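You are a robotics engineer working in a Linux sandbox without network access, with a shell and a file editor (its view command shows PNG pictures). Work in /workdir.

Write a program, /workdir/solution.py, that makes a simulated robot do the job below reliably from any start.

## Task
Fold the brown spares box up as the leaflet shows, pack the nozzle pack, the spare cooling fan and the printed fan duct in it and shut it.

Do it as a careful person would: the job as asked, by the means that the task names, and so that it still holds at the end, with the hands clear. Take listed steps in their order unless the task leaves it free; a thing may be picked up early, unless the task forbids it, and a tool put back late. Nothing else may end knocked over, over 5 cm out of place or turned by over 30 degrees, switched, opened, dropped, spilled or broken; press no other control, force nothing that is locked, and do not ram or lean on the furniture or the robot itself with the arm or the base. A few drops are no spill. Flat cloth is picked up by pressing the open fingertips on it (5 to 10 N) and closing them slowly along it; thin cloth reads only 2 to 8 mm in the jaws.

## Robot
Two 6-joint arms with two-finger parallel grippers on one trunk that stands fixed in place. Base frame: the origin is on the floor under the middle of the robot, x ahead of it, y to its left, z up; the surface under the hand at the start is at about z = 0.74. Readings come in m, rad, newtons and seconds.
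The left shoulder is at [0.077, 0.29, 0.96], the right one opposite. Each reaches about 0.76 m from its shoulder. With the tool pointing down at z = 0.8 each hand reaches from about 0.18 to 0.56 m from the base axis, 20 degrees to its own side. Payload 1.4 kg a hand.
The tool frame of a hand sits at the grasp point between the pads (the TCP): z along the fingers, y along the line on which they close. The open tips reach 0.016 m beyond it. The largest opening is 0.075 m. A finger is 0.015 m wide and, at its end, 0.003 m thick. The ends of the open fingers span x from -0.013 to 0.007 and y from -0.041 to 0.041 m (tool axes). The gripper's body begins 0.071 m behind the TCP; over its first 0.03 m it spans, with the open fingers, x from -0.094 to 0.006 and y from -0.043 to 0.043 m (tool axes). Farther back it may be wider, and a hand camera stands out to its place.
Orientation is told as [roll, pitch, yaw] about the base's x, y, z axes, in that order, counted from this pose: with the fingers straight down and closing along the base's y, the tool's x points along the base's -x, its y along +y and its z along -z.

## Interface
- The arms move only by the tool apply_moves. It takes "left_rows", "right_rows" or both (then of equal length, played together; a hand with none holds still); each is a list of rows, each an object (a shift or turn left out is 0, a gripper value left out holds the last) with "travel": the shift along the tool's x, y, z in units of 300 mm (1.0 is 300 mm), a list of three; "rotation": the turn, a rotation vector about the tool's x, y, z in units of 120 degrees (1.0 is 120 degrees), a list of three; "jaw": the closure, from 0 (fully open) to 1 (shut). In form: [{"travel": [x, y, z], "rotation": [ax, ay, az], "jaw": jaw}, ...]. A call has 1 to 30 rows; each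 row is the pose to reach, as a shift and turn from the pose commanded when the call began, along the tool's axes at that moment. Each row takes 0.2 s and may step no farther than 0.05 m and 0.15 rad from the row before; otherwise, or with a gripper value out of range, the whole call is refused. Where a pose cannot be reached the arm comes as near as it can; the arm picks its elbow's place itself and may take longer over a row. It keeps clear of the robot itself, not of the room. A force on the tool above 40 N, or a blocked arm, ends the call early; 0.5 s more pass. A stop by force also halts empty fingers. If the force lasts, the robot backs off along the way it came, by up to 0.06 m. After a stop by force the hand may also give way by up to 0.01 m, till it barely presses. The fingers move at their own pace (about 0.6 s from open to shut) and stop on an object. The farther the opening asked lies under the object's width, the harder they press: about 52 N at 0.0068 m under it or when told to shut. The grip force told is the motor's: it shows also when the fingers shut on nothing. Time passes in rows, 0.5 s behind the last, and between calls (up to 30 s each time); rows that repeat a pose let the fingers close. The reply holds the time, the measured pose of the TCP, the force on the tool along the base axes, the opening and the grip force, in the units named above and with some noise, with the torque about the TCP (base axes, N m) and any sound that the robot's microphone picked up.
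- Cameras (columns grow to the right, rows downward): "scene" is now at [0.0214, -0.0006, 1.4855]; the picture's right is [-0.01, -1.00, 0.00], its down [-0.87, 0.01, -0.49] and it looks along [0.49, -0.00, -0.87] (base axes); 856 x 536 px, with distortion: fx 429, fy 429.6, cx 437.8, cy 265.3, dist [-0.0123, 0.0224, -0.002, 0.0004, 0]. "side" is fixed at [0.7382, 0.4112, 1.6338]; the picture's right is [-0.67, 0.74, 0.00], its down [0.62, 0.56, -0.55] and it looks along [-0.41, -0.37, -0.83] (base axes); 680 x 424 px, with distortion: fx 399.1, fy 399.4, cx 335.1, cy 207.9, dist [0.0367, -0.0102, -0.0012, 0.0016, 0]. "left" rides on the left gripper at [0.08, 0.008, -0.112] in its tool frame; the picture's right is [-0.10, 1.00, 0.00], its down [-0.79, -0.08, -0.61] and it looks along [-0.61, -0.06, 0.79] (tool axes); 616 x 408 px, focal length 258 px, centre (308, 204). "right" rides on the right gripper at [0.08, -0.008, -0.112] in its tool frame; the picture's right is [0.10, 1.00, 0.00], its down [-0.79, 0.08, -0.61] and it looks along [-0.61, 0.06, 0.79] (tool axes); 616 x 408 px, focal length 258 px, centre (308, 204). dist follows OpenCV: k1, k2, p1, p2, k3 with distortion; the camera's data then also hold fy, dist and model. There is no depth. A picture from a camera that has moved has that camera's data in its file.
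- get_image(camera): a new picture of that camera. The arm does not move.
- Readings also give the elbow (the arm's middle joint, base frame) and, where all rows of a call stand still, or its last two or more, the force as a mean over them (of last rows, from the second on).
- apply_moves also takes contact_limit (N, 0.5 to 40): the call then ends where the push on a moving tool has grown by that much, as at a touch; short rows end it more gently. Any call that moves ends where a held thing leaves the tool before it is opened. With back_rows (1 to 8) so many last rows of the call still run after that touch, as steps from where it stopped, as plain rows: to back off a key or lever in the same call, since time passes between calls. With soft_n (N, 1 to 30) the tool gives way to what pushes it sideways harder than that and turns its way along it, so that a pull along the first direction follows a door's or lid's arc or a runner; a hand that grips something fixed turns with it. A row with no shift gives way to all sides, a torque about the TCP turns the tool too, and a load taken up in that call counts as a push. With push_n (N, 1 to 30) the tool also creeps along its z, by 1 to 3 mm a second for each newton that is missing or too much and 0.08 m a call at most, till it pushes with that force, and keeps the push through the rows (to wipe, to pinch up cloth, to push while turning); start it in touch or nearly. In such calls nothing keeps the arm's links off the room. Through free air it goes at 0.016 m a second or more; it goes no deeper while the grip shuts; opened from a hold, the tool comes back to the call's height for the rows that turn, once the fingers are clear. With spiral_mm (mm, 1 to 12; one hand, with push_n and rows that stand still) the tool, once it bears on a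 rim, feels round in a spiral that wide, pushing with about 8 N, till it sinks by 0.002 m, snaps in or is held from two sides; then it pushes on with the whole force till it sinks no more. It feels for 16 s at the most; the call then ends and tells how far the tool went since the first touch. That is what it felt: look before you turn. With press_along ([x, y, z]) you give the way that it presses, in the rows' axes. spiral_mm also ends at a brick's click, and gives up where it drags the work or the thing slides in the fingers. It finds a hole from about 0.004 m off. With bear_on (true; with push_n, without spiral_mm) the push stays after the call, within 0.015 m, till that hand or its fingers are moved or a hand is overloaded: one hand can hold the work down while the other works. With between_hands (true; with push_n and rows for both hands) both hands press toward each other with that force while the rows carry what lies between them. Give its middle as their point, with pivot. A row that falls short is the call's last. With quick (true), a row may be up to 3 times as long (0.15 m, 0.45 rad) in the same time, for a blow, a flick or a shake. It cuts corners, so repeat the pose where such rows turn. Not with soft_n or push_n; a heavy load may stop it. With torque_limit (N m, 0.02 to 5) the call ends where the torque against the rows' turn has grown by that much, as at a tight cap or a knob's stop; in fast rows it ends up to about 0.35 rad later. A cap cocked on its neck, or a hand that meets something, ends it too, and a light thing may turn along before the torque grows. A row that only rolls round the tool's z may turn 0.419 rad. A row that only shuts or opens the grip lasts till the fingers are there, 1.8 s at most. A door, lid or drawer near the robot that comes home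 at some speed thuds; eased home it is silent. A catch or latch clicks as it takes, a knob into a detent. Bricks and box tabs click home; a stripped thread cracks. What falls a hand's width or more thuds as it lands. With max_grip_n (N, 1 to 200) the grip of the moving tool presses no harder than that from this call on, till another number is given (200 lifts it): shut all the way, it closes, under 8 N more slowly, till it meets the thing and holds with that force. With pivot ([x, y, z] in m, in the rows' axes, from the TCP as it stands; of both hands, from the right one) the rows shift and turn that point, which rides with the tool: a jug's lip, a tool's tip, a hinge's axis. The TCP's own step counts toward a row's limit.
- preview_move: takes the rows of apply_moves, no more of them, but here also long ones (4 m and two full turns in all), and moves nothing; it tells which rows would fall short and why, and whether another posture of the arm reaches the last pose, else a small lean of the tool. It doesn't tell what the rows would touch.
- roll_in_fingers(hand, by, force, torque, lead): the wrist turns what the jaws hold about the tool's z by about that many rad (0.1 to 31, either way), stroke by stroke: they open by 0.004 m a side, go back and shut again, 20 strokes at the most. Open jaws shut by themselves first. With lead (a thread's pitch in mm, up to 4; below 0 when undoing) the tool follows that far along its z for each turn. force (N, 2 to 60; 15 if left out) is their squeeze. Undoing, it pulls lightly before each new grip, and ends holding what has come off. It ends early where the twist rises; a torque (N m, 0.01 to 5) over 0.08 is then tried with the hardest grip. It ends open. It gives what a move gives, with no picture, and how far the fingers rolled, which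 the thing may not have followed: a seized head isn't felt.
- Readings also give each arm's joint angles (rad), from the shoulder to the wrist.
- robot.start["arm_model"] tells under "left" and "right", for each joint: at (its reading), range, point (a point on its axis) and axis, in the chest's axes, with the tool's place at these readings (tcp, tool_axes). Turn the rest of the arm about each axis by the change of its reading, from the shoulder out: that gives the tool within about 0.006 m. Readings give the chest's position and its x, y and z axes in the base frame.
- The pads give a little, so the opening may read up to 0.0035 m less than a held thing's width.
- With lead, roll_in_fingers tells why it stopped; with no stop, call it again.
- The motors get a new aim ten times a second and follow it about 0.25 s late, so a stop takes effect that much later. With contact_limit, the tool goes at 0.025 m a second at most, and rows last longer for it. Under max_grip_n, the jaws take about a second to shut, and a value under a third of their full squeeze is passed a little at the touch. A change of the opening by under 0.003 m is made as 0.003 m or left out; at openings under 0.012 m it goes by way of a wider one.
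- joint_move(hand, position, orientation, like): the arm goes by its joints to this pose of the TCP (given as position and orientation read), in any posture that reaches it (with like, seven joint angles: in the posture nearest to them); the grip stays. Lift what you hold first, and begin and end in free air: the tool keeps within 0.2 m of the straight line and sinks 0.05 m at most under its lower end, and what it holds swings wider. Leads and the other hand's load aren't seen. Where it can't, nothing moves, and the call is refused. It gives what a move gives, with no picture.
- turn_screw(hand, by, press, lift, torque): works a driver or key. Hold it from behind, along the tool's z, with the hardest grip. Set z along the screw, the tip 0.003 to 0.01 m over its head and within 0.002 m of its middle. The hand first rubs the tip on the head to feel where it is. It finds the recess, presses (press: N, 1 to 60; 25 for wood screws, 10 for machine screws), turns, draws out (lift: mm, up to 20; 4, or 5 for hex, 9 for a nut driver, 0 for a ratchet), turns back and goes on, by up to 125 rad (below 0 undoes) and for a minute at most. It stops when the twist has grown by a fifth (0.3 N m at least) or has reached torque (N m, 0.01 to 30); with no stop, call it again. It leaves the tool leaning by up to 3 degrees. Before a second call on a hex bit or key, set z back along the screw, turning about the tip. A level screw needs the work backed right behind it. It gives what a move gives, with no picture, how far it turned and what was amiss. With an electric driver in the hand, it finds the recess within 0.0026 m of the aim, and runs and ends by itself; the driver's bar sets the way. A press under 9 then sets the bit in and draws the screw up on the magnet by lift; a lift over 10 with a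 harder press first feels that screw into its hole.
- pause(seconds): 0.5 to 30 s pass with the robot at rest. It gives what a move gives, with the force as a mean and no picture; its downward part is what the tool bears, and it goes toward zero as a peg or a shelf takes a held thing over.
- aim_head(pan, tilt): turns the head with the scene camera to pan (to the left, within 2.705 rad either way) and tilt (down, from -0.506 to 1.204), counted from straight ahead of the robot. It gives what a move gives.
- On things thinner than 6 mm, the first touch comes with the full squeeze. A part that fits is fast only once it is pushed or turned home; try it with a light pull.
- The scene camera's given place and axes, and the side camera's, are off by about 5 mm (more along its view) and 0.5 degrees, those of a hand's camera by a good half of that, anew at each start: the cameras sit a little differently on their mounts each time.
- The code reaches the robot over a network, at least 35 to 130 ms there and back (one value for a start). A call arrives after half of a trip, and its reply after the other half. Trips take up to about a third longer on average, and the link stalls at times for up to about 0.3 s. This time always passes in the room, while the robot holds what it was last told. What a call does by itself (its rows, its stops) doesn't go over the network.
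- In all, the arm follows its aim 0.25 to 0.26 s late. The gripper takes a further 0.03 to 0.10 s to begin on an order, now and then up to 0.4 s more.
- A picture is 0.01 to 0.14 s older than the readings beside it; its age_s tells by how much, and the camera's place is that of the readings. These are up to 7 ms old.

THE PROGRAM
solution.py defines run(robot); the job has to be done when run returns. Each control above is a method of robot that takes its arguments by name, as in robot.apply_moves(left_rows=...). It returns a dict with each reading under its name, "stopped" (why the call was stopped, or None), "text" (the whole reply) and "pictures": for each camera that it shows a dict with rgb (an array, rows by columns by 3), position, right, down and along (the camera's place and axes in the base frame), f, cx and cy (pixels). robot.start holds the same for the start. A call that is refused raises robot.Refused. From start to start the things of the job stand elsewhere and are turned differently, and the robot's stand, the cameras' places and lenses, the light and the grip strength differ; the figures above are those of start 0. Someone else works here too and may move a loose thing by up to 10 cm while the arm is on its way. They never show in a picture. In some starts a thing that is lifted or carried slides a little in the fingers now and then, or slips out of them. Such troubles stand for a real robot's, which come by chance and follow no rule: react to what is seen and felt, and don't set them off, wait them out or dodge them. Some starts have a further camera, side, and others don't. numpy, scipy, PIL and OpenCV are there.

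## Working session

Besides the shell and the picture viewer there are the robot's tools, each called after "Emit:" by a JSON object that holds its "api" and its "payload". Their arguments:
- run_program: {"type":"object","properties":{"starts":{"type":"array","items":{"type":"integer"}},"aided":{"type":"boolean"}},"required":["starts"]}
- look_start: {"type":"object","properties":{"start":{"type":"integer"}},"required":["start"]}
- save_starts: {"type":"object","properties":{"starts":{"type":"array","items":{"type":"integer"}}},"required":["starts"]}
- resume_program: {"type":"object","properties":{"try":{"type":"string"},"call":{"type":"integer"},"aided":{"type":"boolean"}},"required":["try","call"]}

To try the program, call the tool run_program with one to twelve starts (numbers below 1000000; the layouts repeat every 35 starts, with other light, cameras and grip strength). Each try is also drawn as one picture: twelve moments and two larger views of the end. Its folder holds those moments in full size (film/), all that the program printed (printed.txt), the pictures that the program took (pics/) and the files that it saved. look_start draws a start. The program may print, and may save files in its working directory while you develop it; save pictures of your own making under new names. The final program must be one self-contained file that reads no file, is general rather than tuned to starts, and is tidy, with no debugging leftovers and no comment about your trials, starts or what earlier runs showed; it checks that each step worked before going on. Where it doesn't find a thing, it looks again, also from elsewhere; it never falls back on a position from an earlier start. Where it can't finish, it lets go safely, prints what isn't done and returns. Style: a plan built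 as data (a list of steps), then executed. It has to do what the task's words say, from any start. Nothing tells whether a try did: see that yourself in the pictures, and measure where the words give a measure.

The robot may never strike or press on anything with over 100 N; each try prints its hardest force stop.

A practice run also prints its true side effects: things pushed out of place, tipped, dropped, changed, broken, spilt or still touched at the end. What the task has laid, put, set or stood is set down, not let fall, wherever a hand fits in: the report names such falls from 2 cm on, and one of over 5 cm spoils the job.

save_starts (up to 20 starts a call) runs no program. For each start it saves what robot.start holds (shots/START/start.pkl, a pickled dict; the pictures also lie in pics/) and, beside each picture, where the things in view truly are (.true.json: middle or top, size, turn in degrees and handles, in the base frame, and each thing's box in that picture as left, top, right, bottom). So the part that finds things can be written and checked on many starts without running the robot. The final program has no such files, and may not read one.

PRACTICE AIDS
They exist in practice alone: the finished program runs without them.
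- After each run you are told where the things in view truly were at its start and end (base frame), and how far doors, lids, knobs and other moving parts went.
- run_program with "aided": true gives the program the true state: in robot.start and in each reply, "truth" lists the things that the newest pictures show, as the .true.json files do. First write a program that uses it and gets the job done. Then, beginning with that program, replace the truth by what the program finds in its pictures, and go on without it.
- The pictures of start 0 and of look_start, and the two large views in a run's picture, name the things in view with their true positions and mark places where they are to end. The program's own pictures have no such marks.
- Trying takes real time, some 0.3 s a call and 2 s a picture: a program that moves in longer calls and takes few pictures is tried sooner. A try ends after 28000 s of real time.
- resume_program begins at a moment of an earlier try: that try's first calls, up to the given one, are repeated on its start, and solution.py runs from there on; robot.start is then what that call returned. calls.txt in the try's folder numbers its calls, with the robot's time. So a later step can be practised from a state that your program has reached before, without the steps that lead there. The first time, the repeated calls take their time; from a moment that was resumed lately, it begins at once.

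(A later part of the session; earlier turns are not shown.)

```bash
cd /workdir && wc -l src/*.py && cat src/00_head.py src/10_box.py src/20_arm.py
```

```text
   77 src/00_head.py
  167 src/10_box.py
  145 src/20_arm.py
  125 src/30_vision.py
  168 src/40_belief.py
  104 src/45_room.py
  108 src/47_find.py
  244 src/50_rig.py
  126 src/55_survey.py
  494 src/60_fold.py
  134 src/70_pack.py
  116 src/90_plan.py
 2008 total
"""Fold the spares box as its leaflet shows, pack the three spares in it and shut it."""
from contextlib import suppress
from functools import partial
from itertools import product

import cv2
import numpy as np
from scipy.spatial.transform import Rotation

HANDS = ("left", "right")
OTHER = {"left": "right", "right": "left"}
TABLE = 0.74
X, Y, Z = np.eye(3)


class Setback(Exception):
    """A step did not work out; the message says what is amiss."""


class Slipped(Setback):
    """What the fingers held has left them."""


# ---------------------------------------------------------------- geometry

def sin(degrees):
    return np.sin(np.radians(degrees))


def cos(degrees):
    return np.cos(np.radians(degrees))


def norm(v):
    return np.linalg.norm(v, axis=-1)


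def unit(v):
    v = np.asarray(v, float)
    return v / np.maximum(norm(v), 1e-12)[..., None]


def skew(a):
    return np.array([[0, -a[2], a[1]], [a[2], 0, -a[0]], [-a[1], a[0], 0.0]])


def turn(vector):
    """Rotation matrix of a rotation vector (rad)."""
    angle = np.sqrt(np.dot(vector, vector))
    if angle < 1e-9:
        return np.eye(3)
    k = skew(np.asarray(vector) / angle)
    return np.eye(3) + np.sin(angle) * k + (1 - np.cos(angle)) * k @ k


def about(axis, degrees):
    return turn(np.asarray(axis, float) * np.radians(degrees))


def rotvec(R):
    v = np.array([R[2, 1] - R[1, 2], R[0, 2] - R[2, 0], R[1, 0] - R[0, 1]]) / 2
    s, c = np.sqrt(v @ v), (R[0, 0] + R[1, 1] + R[2, 2] - 1) / 2
    if c < -0.99:
        return Rotation.from_matrix(R).as_rotvec()
    return v * (np.arctan2(s, c) / s if s > 1e-9 else 1.0)


def squared_up(columns):
    u, _, v = np.linalg.svd(np.array(columns, float).T)
    return u @ v


def read_pose(reply, hand):
    turned = Rotation.from_euler("xyz", reply[hand + "_orientation"]).as_matrix()
    return np.array(reply[hand + "_position"], float), turned @ np.diag([-1.0, 1.0, -1.0])


# ---------------------------------------------------------------- the box's cutting pattern
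# Box frame: origin in the middle of the bottom, x along its length, y toward the lid, z up.

CARD = 0.0028


def mirrored(points):
    return [(-x, y) for x, y in reversed(points)]


def whole(half):
    return half + mirrored(half)


SIDE = [(86.5, -65.7), (135.7, -65.7), (135.7, 65.7), (86.5, 65.7)]
FRONT_EAR = [(90, -125), (124.2, -125), (134, -105.7), (134, -65.7), (90, -65.7)]
BACK_EAR = [(90, 65.7), (134, 65.7), (134, 103.3), (123.7, 122), (90, 122)]
WING = [(82, 124.5), (91, 127), (100.4, 134.6), (110.8, 147.6), (122.5, 168), (122.5, 224), (82, 239)]

# name: panel it hangs on, middle of its crease, direction away from the crease, outline (mm, lying flat)
PANELS = {
    "base": (None, (0, 0), (0, 0), whole([(86.5, -69.1), (86.5, 69.2)])),
    "sideL": ("base", (-86.5, 0), (-1, 0), mirrored(SIDE)),
    "sideR": ("base", (86.5, 0), (1, 0), SIDE),
    "fearL": ("sideL", (-112, -65.7), (0, -1), mirrored(FRONT_EAR)),
    "fearR": ("sideR", (112, -65.7), (0, -1), FRONT_EAR),
    "bearL": ("sideL", (-112, 65.7), (0, 1), mirrored(BACK_EAR)),
    "bearR": ("sideR", (112, 65.7), (0, 1), BACK_EAR),
    "front": ("base", (0, -69.1), (0, -1), whole([(86.5, -118), (86.5, -69.1)])),
    "top": ("front", (0, -118), (0, -1), whole([(84, -124.7), (84, -118)])),
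    "inner": ("top", (0, -124.7), (0, -1), whole([(81, -171.5), (84, -124.7)])),
    "back": ("base", (0, 69.2), (0, 1), whole([(86.5, 69.2), (86.5, 118.1)])),
    "lid": ("back", (0, 118.1), (0, 1), whole([(82.4, 118.1), (82.4, 246.2)])),
    "wingL": ("lid", (-82, 182), (-1, 0), mirrored(WING)),
    "wingR": ("lid", (82, 182), (1, 0), WING),
    "flap": ("lid", (0, 246.2), (0, 1), whole([(77, 246.2), (65.5, 286)])),
}
NAMES = list(PANELS)
INDEX = {name: i for i, name in enumerate(NAMES)}
PARENT = [INDEX.get(p[0], -1) for p in PANELS.values()]
PIVOT = np.array([(*p[1], 0) for p in PANELS.values()]) / 1000
AWAY = np.array([(*p[2], 0) for p in PANELS.values()], float)
AXIS = np.cross(AWAY, Z)
OUTLINE = [np.array(p[3]) / 1000 for p in PANELS.values()]


def carried():
    """carried()[i, j]: folding crease i moves panel j."""
    table = np.eye(len(NAMES), dtype=bool)
    for j in range(1, len(NAMES)):
        table[:, j] |= table[:, PARENT[j]]
    return table


def moved_by(name):
    return [other for other, moved in zip(NAMES, CARRIES[INDEX[name]]) if moved]


def half_planes(outline):
    along = np.roll(outline, -1, 0) - outline
    normals = unit(np.stack([along[:, 1], -along[:, 0]], 1))
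    return normals, (normals * outline).sum(1)


CARRIES = carried()
BOUNDS = [half_planes(o) for o in OUTLINE]


def edge_samples(step=0.004):
    """Points along all panel edges: panel number, place, outward normal."""
    rows = []
    for i, outline in enumerate(OUTLINE):
        for a, b, normal in zip(outline, np.roll(outline, -1, 0), BOUNDS[i][0]):
            count = max(1, int(norm(b - a) / step))
            for share in (np.arange(count) + 0.5) / count:
                p = a + (b - a) * share
                on_tab = NAMES[i] == "inner" and p[1] < -0.171 and 0.032 < abs(p[0]) < 0.065
                rows.append((i, *(p + normal * 0.0025 * on_tab), 0, *normal, 0))
    rows = np.array(rows)
    return rows[:, 0].astype(int), rows[:, 1:4], rows[:, 4:7]


EDGE_PANEL, EDGE_POINT, EDGE_NORMAL = edge_samples()


class Box:
    """The box at one pose with one set of crease angles (rad)."""

    def __init__(self, p, R, angles):
        self.p, self.R, self.angles = np.array(p, float), R, np.array(angles, float)
        turns, shifts = [R], [self.p]
        for i in range(1, len(NAMES)):
            fold = turn(AXIS[i] * angles[i])
            turns.append(turns[PARENT[i]] @ fold)
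            shifts.append(turns[PARENT[i]] @ (PIVOT[i] - fold @ PIVOT[i]) + shifts[PARENT[i]])
        self.turns, self.shifts = np.array(turns), np.array(shifts)

    def __getitem__(self, name):
        return np.degrees(self.angles[INDEX[name]])

    @property
    def yaw(self):
        return np.degrees(np.arctan2(self.R[1, 0], self.R[0, 0]))

    def folded(self, **degrees):
        angles = self.angles.copy()
        for name, angle in degrees.items():
            angles[INDEX[name]] = np.radians(angle)
        return Box(self.p, self.R, angles)

    def at(self, *mm, on="base"):
        """Where a point of the flat pattern (mm) now is."""
        return self.turns[INDEX[on]] @ np.array(mm) / 1000 + self.shifts[INDEX[on]]

    def corners(self, name):
        return OUTLINE[INDEX[name]] @ self.turns[INDEX[name], :, :2].T + self.shifts[INDEX[name]]

    def flat(self):
        """Names of the panels that lie on the table."""
        return [name for i, name in enumerate(NAMES) if (abs(self.angles[CARRIES[:, i]]) < 0.1).all()]

    def cast(self, eye, points, skip=None):
        """First panel on the rays from eye through points, and how far along (1 is at the point)."""
        nearest, panel = np.full(len(points), np.inf), np.full(len(points), -1)
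        for i, (normals, limits) in enumerate(BOUNDS):
            origin, rays = (eye - self.shifts[i]) @ self.turns[i], (points - eye) @ self.turns[i]
            share = (np.sign(origin[2]) * CARD / 2 - origin[2]) / np.where(abs(rays[:, 2]) < 1e-9, 1e-9, rays[:, 2])
            hit = (share > 0) & (share < nearest)
            hit &= ((origin[:2] + share[:, None] * rays[:, :2]) @ normals.T < limits).all(1)
            if skip is not None:
                hit &= skip != i
            nearest[hit], panel[hit] = share[hit], i
        return panel, nearest

    def distance(self, points, skip=()):
        """Distance of each point from the card."""
        least = np.full(points.shape[:-1], np.inf)
        for i, (normals, limits) in enumerate(BOUNDS):
            if NAMES[i] not in skip:
                local = (points - self.shifts[i]) @ self.turns[i]
                beside = norm(np.maximum(local[..., :2] @ normals.T - limits, 0))
                least = np.minimum(least, np.hypot(beside, np.maximum(abs(local[..., 2]) - CARD / 2, 0)))
        return least


class Crease:
    """A place on a crease, with angles counted from the plane of the panel that it hangs on."""

    def __init__(self, box, name, along=0.0):
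        i = INDEX[name]
        parent = box.turns[PARENT[i]]
        self.axis, self.out, self.up = parent @ AXIS[i], parent @ AWAY[i], parent[:, 2]
        self.origin = box.turns[i] @ (PIVOT[i] + abs(AXIS[i]) * along / 1000) + box.shifts[i]

    def way(self, angle):
        return self.out * cos(angle) + self.up * sin(angle)

    def at(self, radius, angle=0.0, above=0.0):
        """A point (mm) of the panel when it stands at this angle."""
        return self.origin + (self.way(angle) * radius + self.way(angle + 90) * above) / 1000

    def astride(self, angle, inner, pitch=0.0):
        """Tool axes with the hand out along the panel and the finger `inner` on its inner face."""
        z, y = -self.way(angle), inner * self.way(angle + 90)
        return np.column_stack([np.cross(y, z), y, z]) @ about(Y, pitch)


# ---------------------------------------------------------------- arms

JOINTS = [0, 1, 3, 4, 5, 6]                       # of the seven told, the third is fixed
SERVO = np.array([80, 80, 80, 10, 10, 10.0])      # N m per rad
REACH = 0.016                                     # fingertips beyond the TCP
OPEN = 0.075

# What is estimated of an arm, with its spread at the outset.
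ERRORS = {
    "zero": np.radians([1.5, 1.5, 1.5, 2, 2, 2]),                 # joint zeros
    "foot": np.array([0.007, 0.007, 0.005, 0.01, 0.01, 0.01]),    # place of the arm's foot
    "mount": np.array([0.003, 0.003, 0.003, 0.006, 0.006, 0.006]),  # hand camera
    "flex": np.array([1e-6, 0.0007, 0.0015, 0.004, 0.006, 1e-6]),   # rad per N m between motor and link
    "play": np.array([0.002, 0.0015, 0.0015, 0.003, 0.004, 0.004]),  # the rest, valid near one posture
}
USUAL_FLEX = np.array([0.001, 0.001, 0.0012, 0.012, 0.012, 0.012])
FRICTION = np.array([0.0032, 0.0062, 0.0055, 0.004, 0.0038, 0.0038])    # rad by which a joint trails
BACKLASH = np.array([0.003, 0, 0, 0, 0.001, 0.0005])


class Arm:
    """Kinematics of one arm, as read and as it truly is."""

    def __init__(self, hand, start):
        model, chest = start["arm_model"][hand], np.array(start["chest position"], float)
        self.hand = hand
        self.rest = np.array(model["at"])[JOINTS]
        self.limits = np.array(model["range"])[JOINTS].T
        self.points = np.array(model["point"])[JOINTS] + chest
        self.axes = unit(np.array(model["axis"])[JOINTS])
        self.tcp, self.tool = np.array(model["tcp"]) + chest, squared_up(model["tool_axes"])
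        self.skews = np.array([skew(a) for a in self.axes])
        self.errors = {name: np.zeros(6) for name in ERRORS}
        p, R = read_pose(start, hand)
        camera = Camera(start["pictures"][hand])
        self.eye, self.eye_axes = R.T @ (camera.p - p), R.T @ camera.R
        self.read(start)
        self.aim_here()
        self.adrift = False          # a stop leaves the commanded pose known only roughly

    def read(self, reply):
        self.q = np.array(reply[self.hand + "_joint angles"])[JOINTS]
        self.told = read_pose(reply, self.hand)
        self.gap = reply[self.hand + "_finger_gap"]
        self.grip = reply[self.hand + "_grip_force"]
        self.force = np.array(reply[self.hand + "_contact_force"])

    def aim_here(self):
        self.wanted, self.lead = self.q.copy(), np.zeros(6)
        self.aim, self.aim_pose = self.q.copy(), self.told

    def rows(self, path):
        """Rows that take the joints along the path, each aimed ahead by what its friction holds back."""
        (origin, axes), rows = self.aim_pose, []
        for q, gap in path:
            self.lead = np.clip(self.lead + 2.5 * (q - self.wanted), -FRICTION, FRICTION)
            self.wanted, self.aim = q, np.clip(q + self.lead, self.limits[0] + 0.005, self.limits[1] - 0.005)
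            p, R = self.aim_pose = self.chain(self.aim)[:2]
            rows.append({"travel": (axes.T @ (p - origin) / 0.3).tolist(),
                         "rotation": (rotvec(axes.T @ R) / np.radians(120)).tolist(),
                         "jaw": float(np.clip(1 - gap / OPEN, 0, 1))})
        return rows

    def facing(self, bearing):
        """An easy posture with the arm turned this way (rad)."""
        here = np.arctan2(*np.cross(self.axes[1], Z)[1::-1])
        first = self.rest[0] + (bearing - here) * np.sign(self.axes[0, 2])
        return np.array([first, 0.4, 1.4, 1.3, 1.57, 0.0])

    def chain(self, q):
        """TCP, tool axes, joint points and joint axes by the model alone."""
        d = (q - self.rest)[:, None, None]
        steps = np.eye(3) + np.sin(d) * self.skews + (1 - np.cos(d)) * self.skews @ self.skews
        R, t, points, axes = np.eye(3), np.zeros(3), np.empty((6, 3)), np.empty((6, 3))
        for i in range(6):
            points[i], axes[i] = R @ self.points[i] + t, R @ self.axes[i]
            R = R @ steps[i]
            t = points[i] - R @ self.points[i]
        return R @ self.tcp + t, R @ self.tool, points, axes

    @staticmethod
    def jacobian(point, points, axes):
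        r = point - points
        sweep = axes[:, [1, 2, 0]] * r[:, [2, 0, 1]] - axes[:, [2, 0, 1]] * r[:, [1, 2, 0]]
        return np.vstack([sweep.T, axes.T])

    def weight(self, q):
        """Torque of the arm's own weight on each joint."""
        _, R, at, axes = self.chain(q)
        places = np.array([at[0], (at[1] + at[2]) / 2, (at[2] + at[3]) / 2, (at[3] + at[4]) / 2, at[5],
                           at[5] + 0.04 * R[:, 2]])
        weights = 9.81 * np.array([0, 1.47, 0.98, 0.47, 0.4, 0.6])
        borne = np.cumsum(weights[::-1])[::-1, None]
        lever = np.cumsum((places * weights[:, None])[::-1], 0)[::-1] - borne * at
        return axes[:, 1] * lever[:, 0] - axes[:, 0] * lever[:, 1]

    def load(self, q, aim):
        return self.weight(q) - SERVO * (aim - q)

    def slip(self, q, aim):
        """How far the links stand from their motors."""
        e = self.errors
        slack = BACKLASH * np.tanh((aim - q) / 0.002)
        return e["zero"] + e["play"] + (USUAL_FLEX + e["flex"]) * self.load(q, aim) - slack

    def true_chain(self, q, aim=None):
        p, R, points, axes = self.chain(q + self.slip(q, q if aim is None else aim))
        foot, tilt = self.points[0], turn(self.errors["foot"][3:])
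        shift = foot + self.errors["foot"][:3]
        return tilt @ (p - foot) + shift, tilt @ R, (points - foot) @ tilt.T + shift, axes @ tilt.T

    def pose(self):
        return self.true_chain(self.q, self.aim)[:2]

    def solve(self, p, R, q, margin=0.03):
        """Readings at which the tool truly has this pose, and what is left to go (m)."""
        foot, tilt = self.points[0], turn(self.errors["foot"][3:])
        p, R = tilt.T @ (p - foot - self.errors["foot"][:3]) + foot, tilt.T @ R
        for _ in range(2):
            slip, last = self.slip(q, q), np.inf
            for _ in range(30):
                here, axes_here, points, axes = self.chain(q + slip)
                error = np.r_[p - here, 0.2 * rotvec(R @ axes_here.T)]
                left = norm(error)
                if left < 5e-5 or abs(last - left) < 1e-5:
                    break
                J = self.jacobian(here, points, axes) * np.array([1, 1, 1, 0.2, 0.2, 0.2])[:, None]
                step = np.linalg.solve(J.T @ J + 5e-5 * np.eye(6), J.T @ error)
                step *= min(1, 0.4 / abs(step).max())
                q, last = np.clip(q + step, self.limits[0] + margin, self.limits[1] - margin), left
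            if left > 0.01:
                break
        return q, left

    def straining(self, q, point, force, torque):
        """How far beyond q to aim so that the tool exerts this force at point, and this torque."""
        _, _, points, axes = self.true_chain(q)
        return self.jacobian(point, points, axes).T @ np.r_[force, torque] * (1 / SERVO + USUAL_FLEX)

    def stiffness(self, point):
        """Force per shift at a point of the tool."""
        J = self.jacobian(point, *self.true_chain(self.q)[2:])[:3]
        return np.linalg.inv(J * (1 / SERVO + USUAL_FLEX) @ J.T)
```

```bash
cd /workdir && cat src/50_rig.py src/55_survey.py
```

```text
# ---------------------------------------------------------------- moving

class Pose:
    """A pose of the tool, told by the tip of one finger (-1, 1) or the middle between the tips (0)."""

    def __init__(self, tip, R, gap=OPEN, finger=0, force=(0, 0, 0), torque=(0, 0, 0)):
        self.tip, self.R, self.gap, self.finger = np.array(tip, float), R, gap, finger
        self.force, self.torque = np.array(force, float), np.array(torque, float)

    @property
    def point(self):
        return np.array([0.001, self.finger * max(self.gap, 0) / 2, REACH])

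    @property
    def p(self):
        return self.tip - self.R @ self.point

    def changed(self, shift=(0, 0, 0), **changes):
        return Pose(**{**vars(self), "tip": self.tip + shift, **changes})

    def by(self, finger):
        """The same pose, told by another finger."""
        return self.changed(self.R[:, 1] * (finger - self.finger) * self.gap / 2, finger=finger)

    def toward(self, other, share):
        start = vars(self.by(other.finger))
        blend = {key: start[key] + (value - start[key]) * share for key, value in vars(other).items() if key != "R"}
        return Pose(R=self.R @ turn(rotvec(self.R.T @ other.R) * share), **blend)


def tool_axes(fingers, camera=None, closing=None):
    """Tool axes from the fingers' direction and roughly where the camera sits or the jaws close."""
    z = unit(fingers)
    y = unit(np.cross(z, camera)) if closing is None else unit(closing - z * (z @ closing))
    return np.column_stack([np.cross(y, z), y, z])


DOWN = tool_axes(-Z, camera=-X)


class Rig:
    """The robot, moved by joint paths and by true poses."""

    def __init__(self, robot):
        self.robot = robot
        self.arms = {hand: Arm(hand, robot.start) for hand in HANDS}
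        self.belief, self.room = Belief(self.arms), Room(self.arms)
        self.goal = {hand: self.here(hand) for hand in HANDS}
        self.heard = ""

    @property
    def box(self):
        return self.belief.box

    def here(self, hand):
        arm = self.arms[hand]
        p, R = arm.pose()
        return Pose(p + R @ (0.001, 0, REACH), R, arm.gap)

    def take(self, reply):
        for arm in self.arms.values():
            arm.read(reply)
        self.heard += " ".join(line for line in reply["text"].splitlines() if line.startswith("heard"))
        return reply

    def play(self, paths, **options):
        """Run through joint paths {hand: [(readings, gap), ...]}, a row for each entry."""
        while any(paths.values()):
            paths = {hand: self.paced(hand, path) for hand, path in paths.items()}
            count = max(len(path) for path in paths.values())
            paths = {hand: path + path[-1:] * (count - len(path)) for hand, path in paths.items()}
            rows = {hand + "_rows": self.arms[hand].rows(path[:30]) for hand, path in paths.items()}
            reply = self.take(self.robot.apply_moves(**rows, **options))
            why = reply["stopped"] or ("out of reach" if "short by" in reply["text"] else None)
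            if why:
                for hand in paths:
                    self.arms[hand].aim_here()
                    self.arms[hand].adrift = True
                    self.goal[hand] = self.here(hand)
                raise (Slipped if "left the tool" in why else Setback)("a move ended early: " + why)
            paths = {hand: path[30:] for hand, path in paths.items()}

    def paced(self, hand, path):
        """The path with rows put in wherever a step would be too long."""
        arm, out = self.arms[hand], []
        last, last_pose = arm.wanted, arm.chain(arm.wanted)
        for q, gap in path:
            p, R = arm.chain(q)[:2]
            count = int(max(norm(p - last_pose[0]) / 0.036, norm(rotvec(last_pose[1].T @ R)) / 0.11,
                            abs(q - last).max() / 0.14)) + 1
            out += [(last + (q - last) * k / count, gap) for k in range(1, count + 1)]
            last, last_pose = q, (p, R)
        return out

    def joint_path(self, hand, poses):
        arm, path = self.arms[hand], []
        q = arm.q
        for pose in poses:
            q, short = arm.solve(pose.p, pose.R, q)
            if short > 0.012:
                raise Setback(f"the {hand} arm does not reach")
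            aim = q + arm.straining(q, pose.tip, pose.force, pose.torque)
            path.append((np.clip(aim, arm.limits[0] + 0.01, arm.limits[1] - 0.01), pose.gap))
        return path

    def follow(self, step=0.008, squeeze=200, bite=0.0, **routes):
        """Take each hand through its poses in straight lines, by about step (m) a row.

        The jaws aim bite (m) under the poses' gap, and press with squeeze (N) at most.
        """
        routes = {hand: [self.goal[hand]] + (r if isinstance(r, list) else [r]) for hand, r in routes.items()}
        legs = max(len(r) for r in routes.values())
        routes = {hand: r + r[-1:] * (legs - len(r)) for hand, r in routes.items()}
        dense = {hand: [] for hand in routes}
        for k in range(legs - 1):
            count = int(max(max(norm(a.p - b.p), 0.06 * norm(rotvec(a.R.T @ b.R)), abs(a.gap - b.gap) / 2,
                                norm(a.force - b.force) * step / 4) / step
                            for a, b in (r[k:k + 2] for r in routes.values()))) + 1
            for hand, r in routes.items():
                dense[hand] += [r[k].toward(r[k + 1], (j + 1) / count) for j in range(count)]
        paths = {hand: self.joint_path(hand, poses) for hand, poses in dense.items()}
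        self.goal.update({hand: r[-1] for hand, r in routes.items()})
        self.play({hand: [(q, gap - bite) for q, gap in path] for hand, path in paths.items()}, max_grip_n=squeeze)

    def insist(self, hand, pose, most, step=0.005, **grip):
        """Go to the pose against a resistance of up to `most` N; returns how far it is missed."""
        force = self.goal[hand].force
        for _ in range(4):
            self.follow(step, **grip, **{hand: pose.changed(force=force)})
            miss = pose.tip - self.here(hand).by(pose.finger).tip
            if norm(miss) < 0.002 or norm(force) > 0.99 * most:
                break
            force = force + 0.8 * self.arms[hand].stiffness(pose.tip) @ miss
            force *= min(1, most / norm(force))
        return miss

    def wait(self, seconds):
        self.take(self.robot.pause(seconds=seconds))

    def swing(self, hand, postures, gap):
        """Go by the joints through these postures."""
        path, last = [], self.arms[hand].wanted
        for q in postures:
            count = int(abs(q - last).max() / 0.1) + 1
            path += [(last + (q - last) * k / count, gap) for k in range(1, count + 1)]
            last = q
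        self.play({hand: path})
        self.goal[hand] = self.here(hand)

    def other_balls(self, hand):
        other = self.arms[OTHER[hand]]
        return balls(other, other.q, other.gap)

    def posture(self, hand, pose, within=0.001):
        """Readings that reach the pose, or None."""
        arm = self.arms[hand]
        bearing = np.arctan2(*(pose.p - arm.points[0])[1::-1])
        for seed in (arm.q, arm.facing(bearing)):
            q, short = arm.solve(pose.p, pose.R, seed)
            if short < within:
                return q
        return None

    def bears(self, hand, q, pose):
        """Whether the arm can be aimed as far beyond the posture as the pose's force needs."""
        arm = self.arms[hand]
        strain = arm.straining(q, pose.tip, pose.force, pose.torque) if pose.force.any() else None
        return strain is None or abs(strain).max() < 0.44 and (
            block_distance(balls(arm, q + strain, pose.gap), *PLATFORM) - RADII)[:len(HAND_BALLS)].min() > 0.045

    def rehearse(self, hand, poses, touching=NAMES):
        """Postures for as many of the poses as the arm can go through, and its least margin up to each.

        The hand may touch the panels named in touching, and those that lie flat.
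        """
        arm, q = self.arms[hand], self.posture(hand, poses[0])
        postures, margins, touching = [], [1.0], [*touching, *self.box.flat()]
        for pose in poses if q is not None else ():
            before = q
            q, short = arm.solve(pose.p, pose.R, q)
            margin = min((q - arm.limits[0]).min(), (arm.limits[1] - q).min(), (q[2] - 0.15) / 2,
                         30 * self.room.clearance(hand, q, pose.gap),
                         0.06 + 20 * (self.box.distance(balls(arm, q, pose.gap), touching) - RADII).min())
            if short > 0.001 or abs(q - before).max() > 1.2 or margin < 0.06 or not self.bears(hand, q, pose):
                break
            postures.append(q)
            margins.append(min(margin, margins[-1]))
        return postures, margins[1:]

    def ease(self, hand, poses, touching=NAMES):
        """The least margin with which an arm goes through all these poses, 0 if it cannot."""
        postures, margins = self.rehearse(hand, poses, touching)
        return margins[-1] if len(postures) == len(poses) else 0.0

    def go(self, hand, pose):
        """Bring the hand to the pose through free air."""
        q = self.posture(hand, pose, 0.01)
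        if q is None:
            raise Setback(f"the {hand} arm does not reach")
        self.go_to_posture(hand, q, pose.gap)
        self.goal[hand] = pose

    def go_to_posture(self, hand, q, gap):
        arm = self.arms[hand]
        way = self.room.route(hand, arm.wanted, q, max(gap, arm.gap), self.box, self.other_balls(hand))
        self.swing(hand, way, gap)
        if arm.adrift:
            p, R = arm.aim_pose
            angles = Rotation.from_matrix(R @ np.diag([-1.0, 1.0, -1.0])).as_euler("xyz")
            self.take(self.robot.joint_move(hand=hand, position=p.tolist(), orientation=angles.tolist(),
                                            like=np.insert(arm.aim, 2, 0).tolist()))
            arm.adrift = False

    def look(self, name, guesses=(lambda: None,)):
        """Take in a picture of the box; one that does not bear out where the box should be changes nothing."""
        camera = self.picture(name)
        before, P = self.belief.snapshot(), self.belief.P.copy()
        edges, fits = self.belief.see_best(camera, name, guesses, self.room.hides)
        seen_log(self,name,before,edges,fits)
        if fits.sum() < max(25, 0.45 * len(fits)):
            self.belief.shift_from(before, np.zeros(STATES))
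            self.belief.P = P
            raise Setback("the box is not as it was thought to be")

    def gauge(self, hand, name, low, high):
        """Look how far a crease stands, which is somewhere from low to high."""
        angles = np.linspace(high, low, int((high - low) / 18) + 2)
        self.look(hand, [partial(self.belief.expect, 8, **{name: angle}) for angle in angles])
        return self.box[name]

    def picture(self, name):
        camera = Camera(self.robot.get_image(camera=name)["pictures"][name])
        if name in HANDS:
            arm = self.arms[name]
            R = camera.R @ arm.eye_axes.T
            p, _, points, axes = arm.chain(arm.q)
            crept = np.r_[camera.p - R @ arm.eye - arm.told[0], rotvec(R @ arm.told[1].T)]
            arm.q = arm.q + np.linalg.lstsq(arm.jacobian(p, points, axes), crept, rcond=0.02)[0]
            arm.told = camera.p - R @ arm.eye, R
            self.belief.fade_play(name)
        self.belief.set_camera(camera, name)
        return camera


# ---------------------------------------------------------------- getting ready

GLANCES = ((0.1, 1.0), (0.5, 1.0), (-0.4, 1.0), (0.1, 0.75))      # pan and tilt of the head
FOLD_CHOICES = [[dict(back=back, lid=lid) for back in (0, 15, 30, 42, 54, 70, 90) for lid in range(0, 91, 10)],
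                [dict(front=front, top=0) for front in range(0, 61, 12)]
                + [dict(front=front, top=30, inner=90) for front in (45, 60, 75)] + [dict(front=90, top=90, inner=90)],
                *[[{name: angle} for angle in range(0, 101, 10)] for name in NAMES[1:]
                  if name not in ("back", "lid", "front", "top")]]
BLANK_MIDDLE = (0, 50, 0)


class Surveyor(Rig):
    """Finds the things on the table."""

    def __init__(self, robot):
        super().__init__(robot)
        self.table_edge, self.glance, self.spares = 0.0, None, {}
        self.carrying = None      # name of the spare in the right hand, with the side and pitch of the grip
        for hand in HANDS:
            self.belief.see_fingers(Camera(robot.start["pictures"][hand]), hand)

    def park(self, *hands):
        for hand in hands or HANDS:
            side = 1 if hand == "left" else -1
            R = tool_axes(-Z, camera=np.array([-1, -0.6 * side, 0]))
            self.go(hand, Pose((0.30, side * 0.48, 0.98), R, 0.0 if self.carrying and hand == "right" else OPEN))

    def search(self, what, find):
        """Turn the head from glance to glance till find succeeds on its picture."""
        for glance in sorted(GLANCES, key=lambda g: g != self.glance):
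            if glance != self.glance:
                self.take(self.robot.aim_head(pan=glance[0], tilt=glance[1]))
                self.belief.forget_scene()
                self.glance = glance
            if find(self.picture("scene")):
                return
        raise Setback(f"the {what} is not to be seen")

    def find_box(self, camera, yaws=range(-180, 180, 4)):
        near = self.box.p
        view = TopView(camera, (near[0], near[1], TABLE), (0.3, 0.5), 0.004, self.room.hides)
        if "board" in self.room.blocks:
            view.seen &= block_distance(view.points, *self.room.blocks["board"]) > 0.006
        panels = [(self.box.corners(name) - near) @ self.box.R for name in NAMES]
        fit, foot, yaw = view.find(view.shows_card(), panels, yaws, 0.016, view.points[..., 0] > self.table_edge)
        log('  box',f'{fit:.2f}',fm(foot,1e3),yaw)
        if fit > 0.4:
            self.belief.place(foot[0], foot[1], yaw)
        return fit > 0.4

    def find_surroundings(self, camera):
        view = TopView(camera, (0.5, 0.0, TABLE), (0.4, 0.65), 0.004, self.room.hides)
        mat = view.points[view.shows_mat()]
        self.table_edge = (np.percentile(mat[:, 0], 1) if len(mat) > 500 else self.box.p[0] - 0.1) - 0.017
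        contrast, leaflet = find_leaflet(camera, self.box.p, self.room.hides)
        view.seen &= self.box.distance(view.points) > 0.008
        fit, foot, yaw = view.find(view.warmth > 0.13, [BOARD], range(0, 180, 3), 0.012,
                                   view.points[..., 0] > self.table_edge)
        log('  room',f'{contrast:.3f}',fm(leaflet,1,3),f'board {fit:.2f}',fm(foot,1e3),yaw,f'edge {self.table_edge:.3f}')
        self.room.blocks.update(leaflet=leaflet_block(*leaflet), board=block_round(BOARD, foot, yaw))
        return contrast > 0.04 and fit > 0.45

    def ground(self, place):
        """The point of the board or else the table under this place."""
        on_board = block_distance(np.r_[place[:2], TABLE + 0.004], *self.room.blocks["board"]) < 0
        return np.r_[place[:2], TABLE + BOARD[:, 2].max() * on_board]

    def find_spare(self, name, camera, near=None, reach=0.3, pitch=0.002):
        near = self.room.blocks["board"][0] if near is None else near
        view = TopView(camera, self.ground(near), reach, pitch, self.room.hides)
        fit, foot, yaw = view.find(view.shows(name), [SPARES[name]], range(0, ALIKE[name], 4), 0.008,
                                   view.points[..., 0] > self.table_edge)
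        log('  spare',name,f'{fit:.2f}',fm(foot,1e3),yaw)
        if fit > 0.45:
            self.spares[name] = self.ground(foot), yaw
            self.room.blocks[name] = block_round(SPARES[name], *self.spares[name])
        return fit > 0.45

    def survey(self):
        self.park()
        self.search("box", self.find_box)
        self.look("scene")
        self.search("leaflet, the board or a spare", lambda camera: self.find_surroundings(camera)
                    and all([self.find_spare(name, camera) for name in SPARES]))

    def refind_box(self):
        """Find the box and its creases' angles anew, after something unforeseen."""
        self.search("box", self.find_box)
        camera = self.picture("scene")

        def agreement(box):
            edges = Edges(camera, box, self.room.hides)
            fits = abs(edges.offsets(np.full(len(edges.uv), 3))) < 2
            return fits.sum() - 0.5 * (~fits).sum()

        self.belief.see_box(camera, "scene", self.room.hides)
        for choices in FOLD_CHOICES:
            best = max(choices, key=lambda choice: agreement(self.box.folded(**choice)))
            if agreement(self.box.folded(**best)) > agreement(self.box) + 6:
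                log('  refound',best,agreement(self.box.folded(**best)),agreement(self.box))
                self.belief.expect(6, **best)
        self.belief.loosen(0.006, 2)
        self.look("scene")

    def calibrate(self, hand):
        """Look at the blank from several sides, which shows how this arm's readings err."""
        side = 1 if hand == "left" else -1
        middle = self.box.at(*BLANK_MIDDLE) + (0.03 if hand == "left" else -0.13) * Y
        views = [((0, 0, 0.15), 0, 0, -15), ((0, 0.06, 0.09), 30, 25, -10), ((0.02, -0.08, 0.07), -30, -25, -10),
                 ((-0.03, 0, 0.06), -80, 0, -20), ((0, 0.04, 0.05), -20, -25, -25), ((-0.05, 0.05, 0.07), -50, 15, -30)]
        seen = 0
        for shift, yaw, roll, pitch in views:
            R = about(Z, side * yaw) @ about(X, side * roll) @ about(Y, pitch) @ DOWN
            for nearer in (0, 0.05, 0.1):
                pose = Pose(middle + np.array(shift) * (1, side, 1), R)
                pose = pose.changed(nearer * unit((self.arms[hand].points[0] - middle) * (1, 1, 0)))
                if self.ease(hand, [pose]) > 0.1:
                    self.go(hand, pose)
                    self.look(hand)
                    seen += 1
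                    break
        self.park(hand)
        if seen < 3:
            raise Setback(f"the {hand} arm does not reach the box")
```

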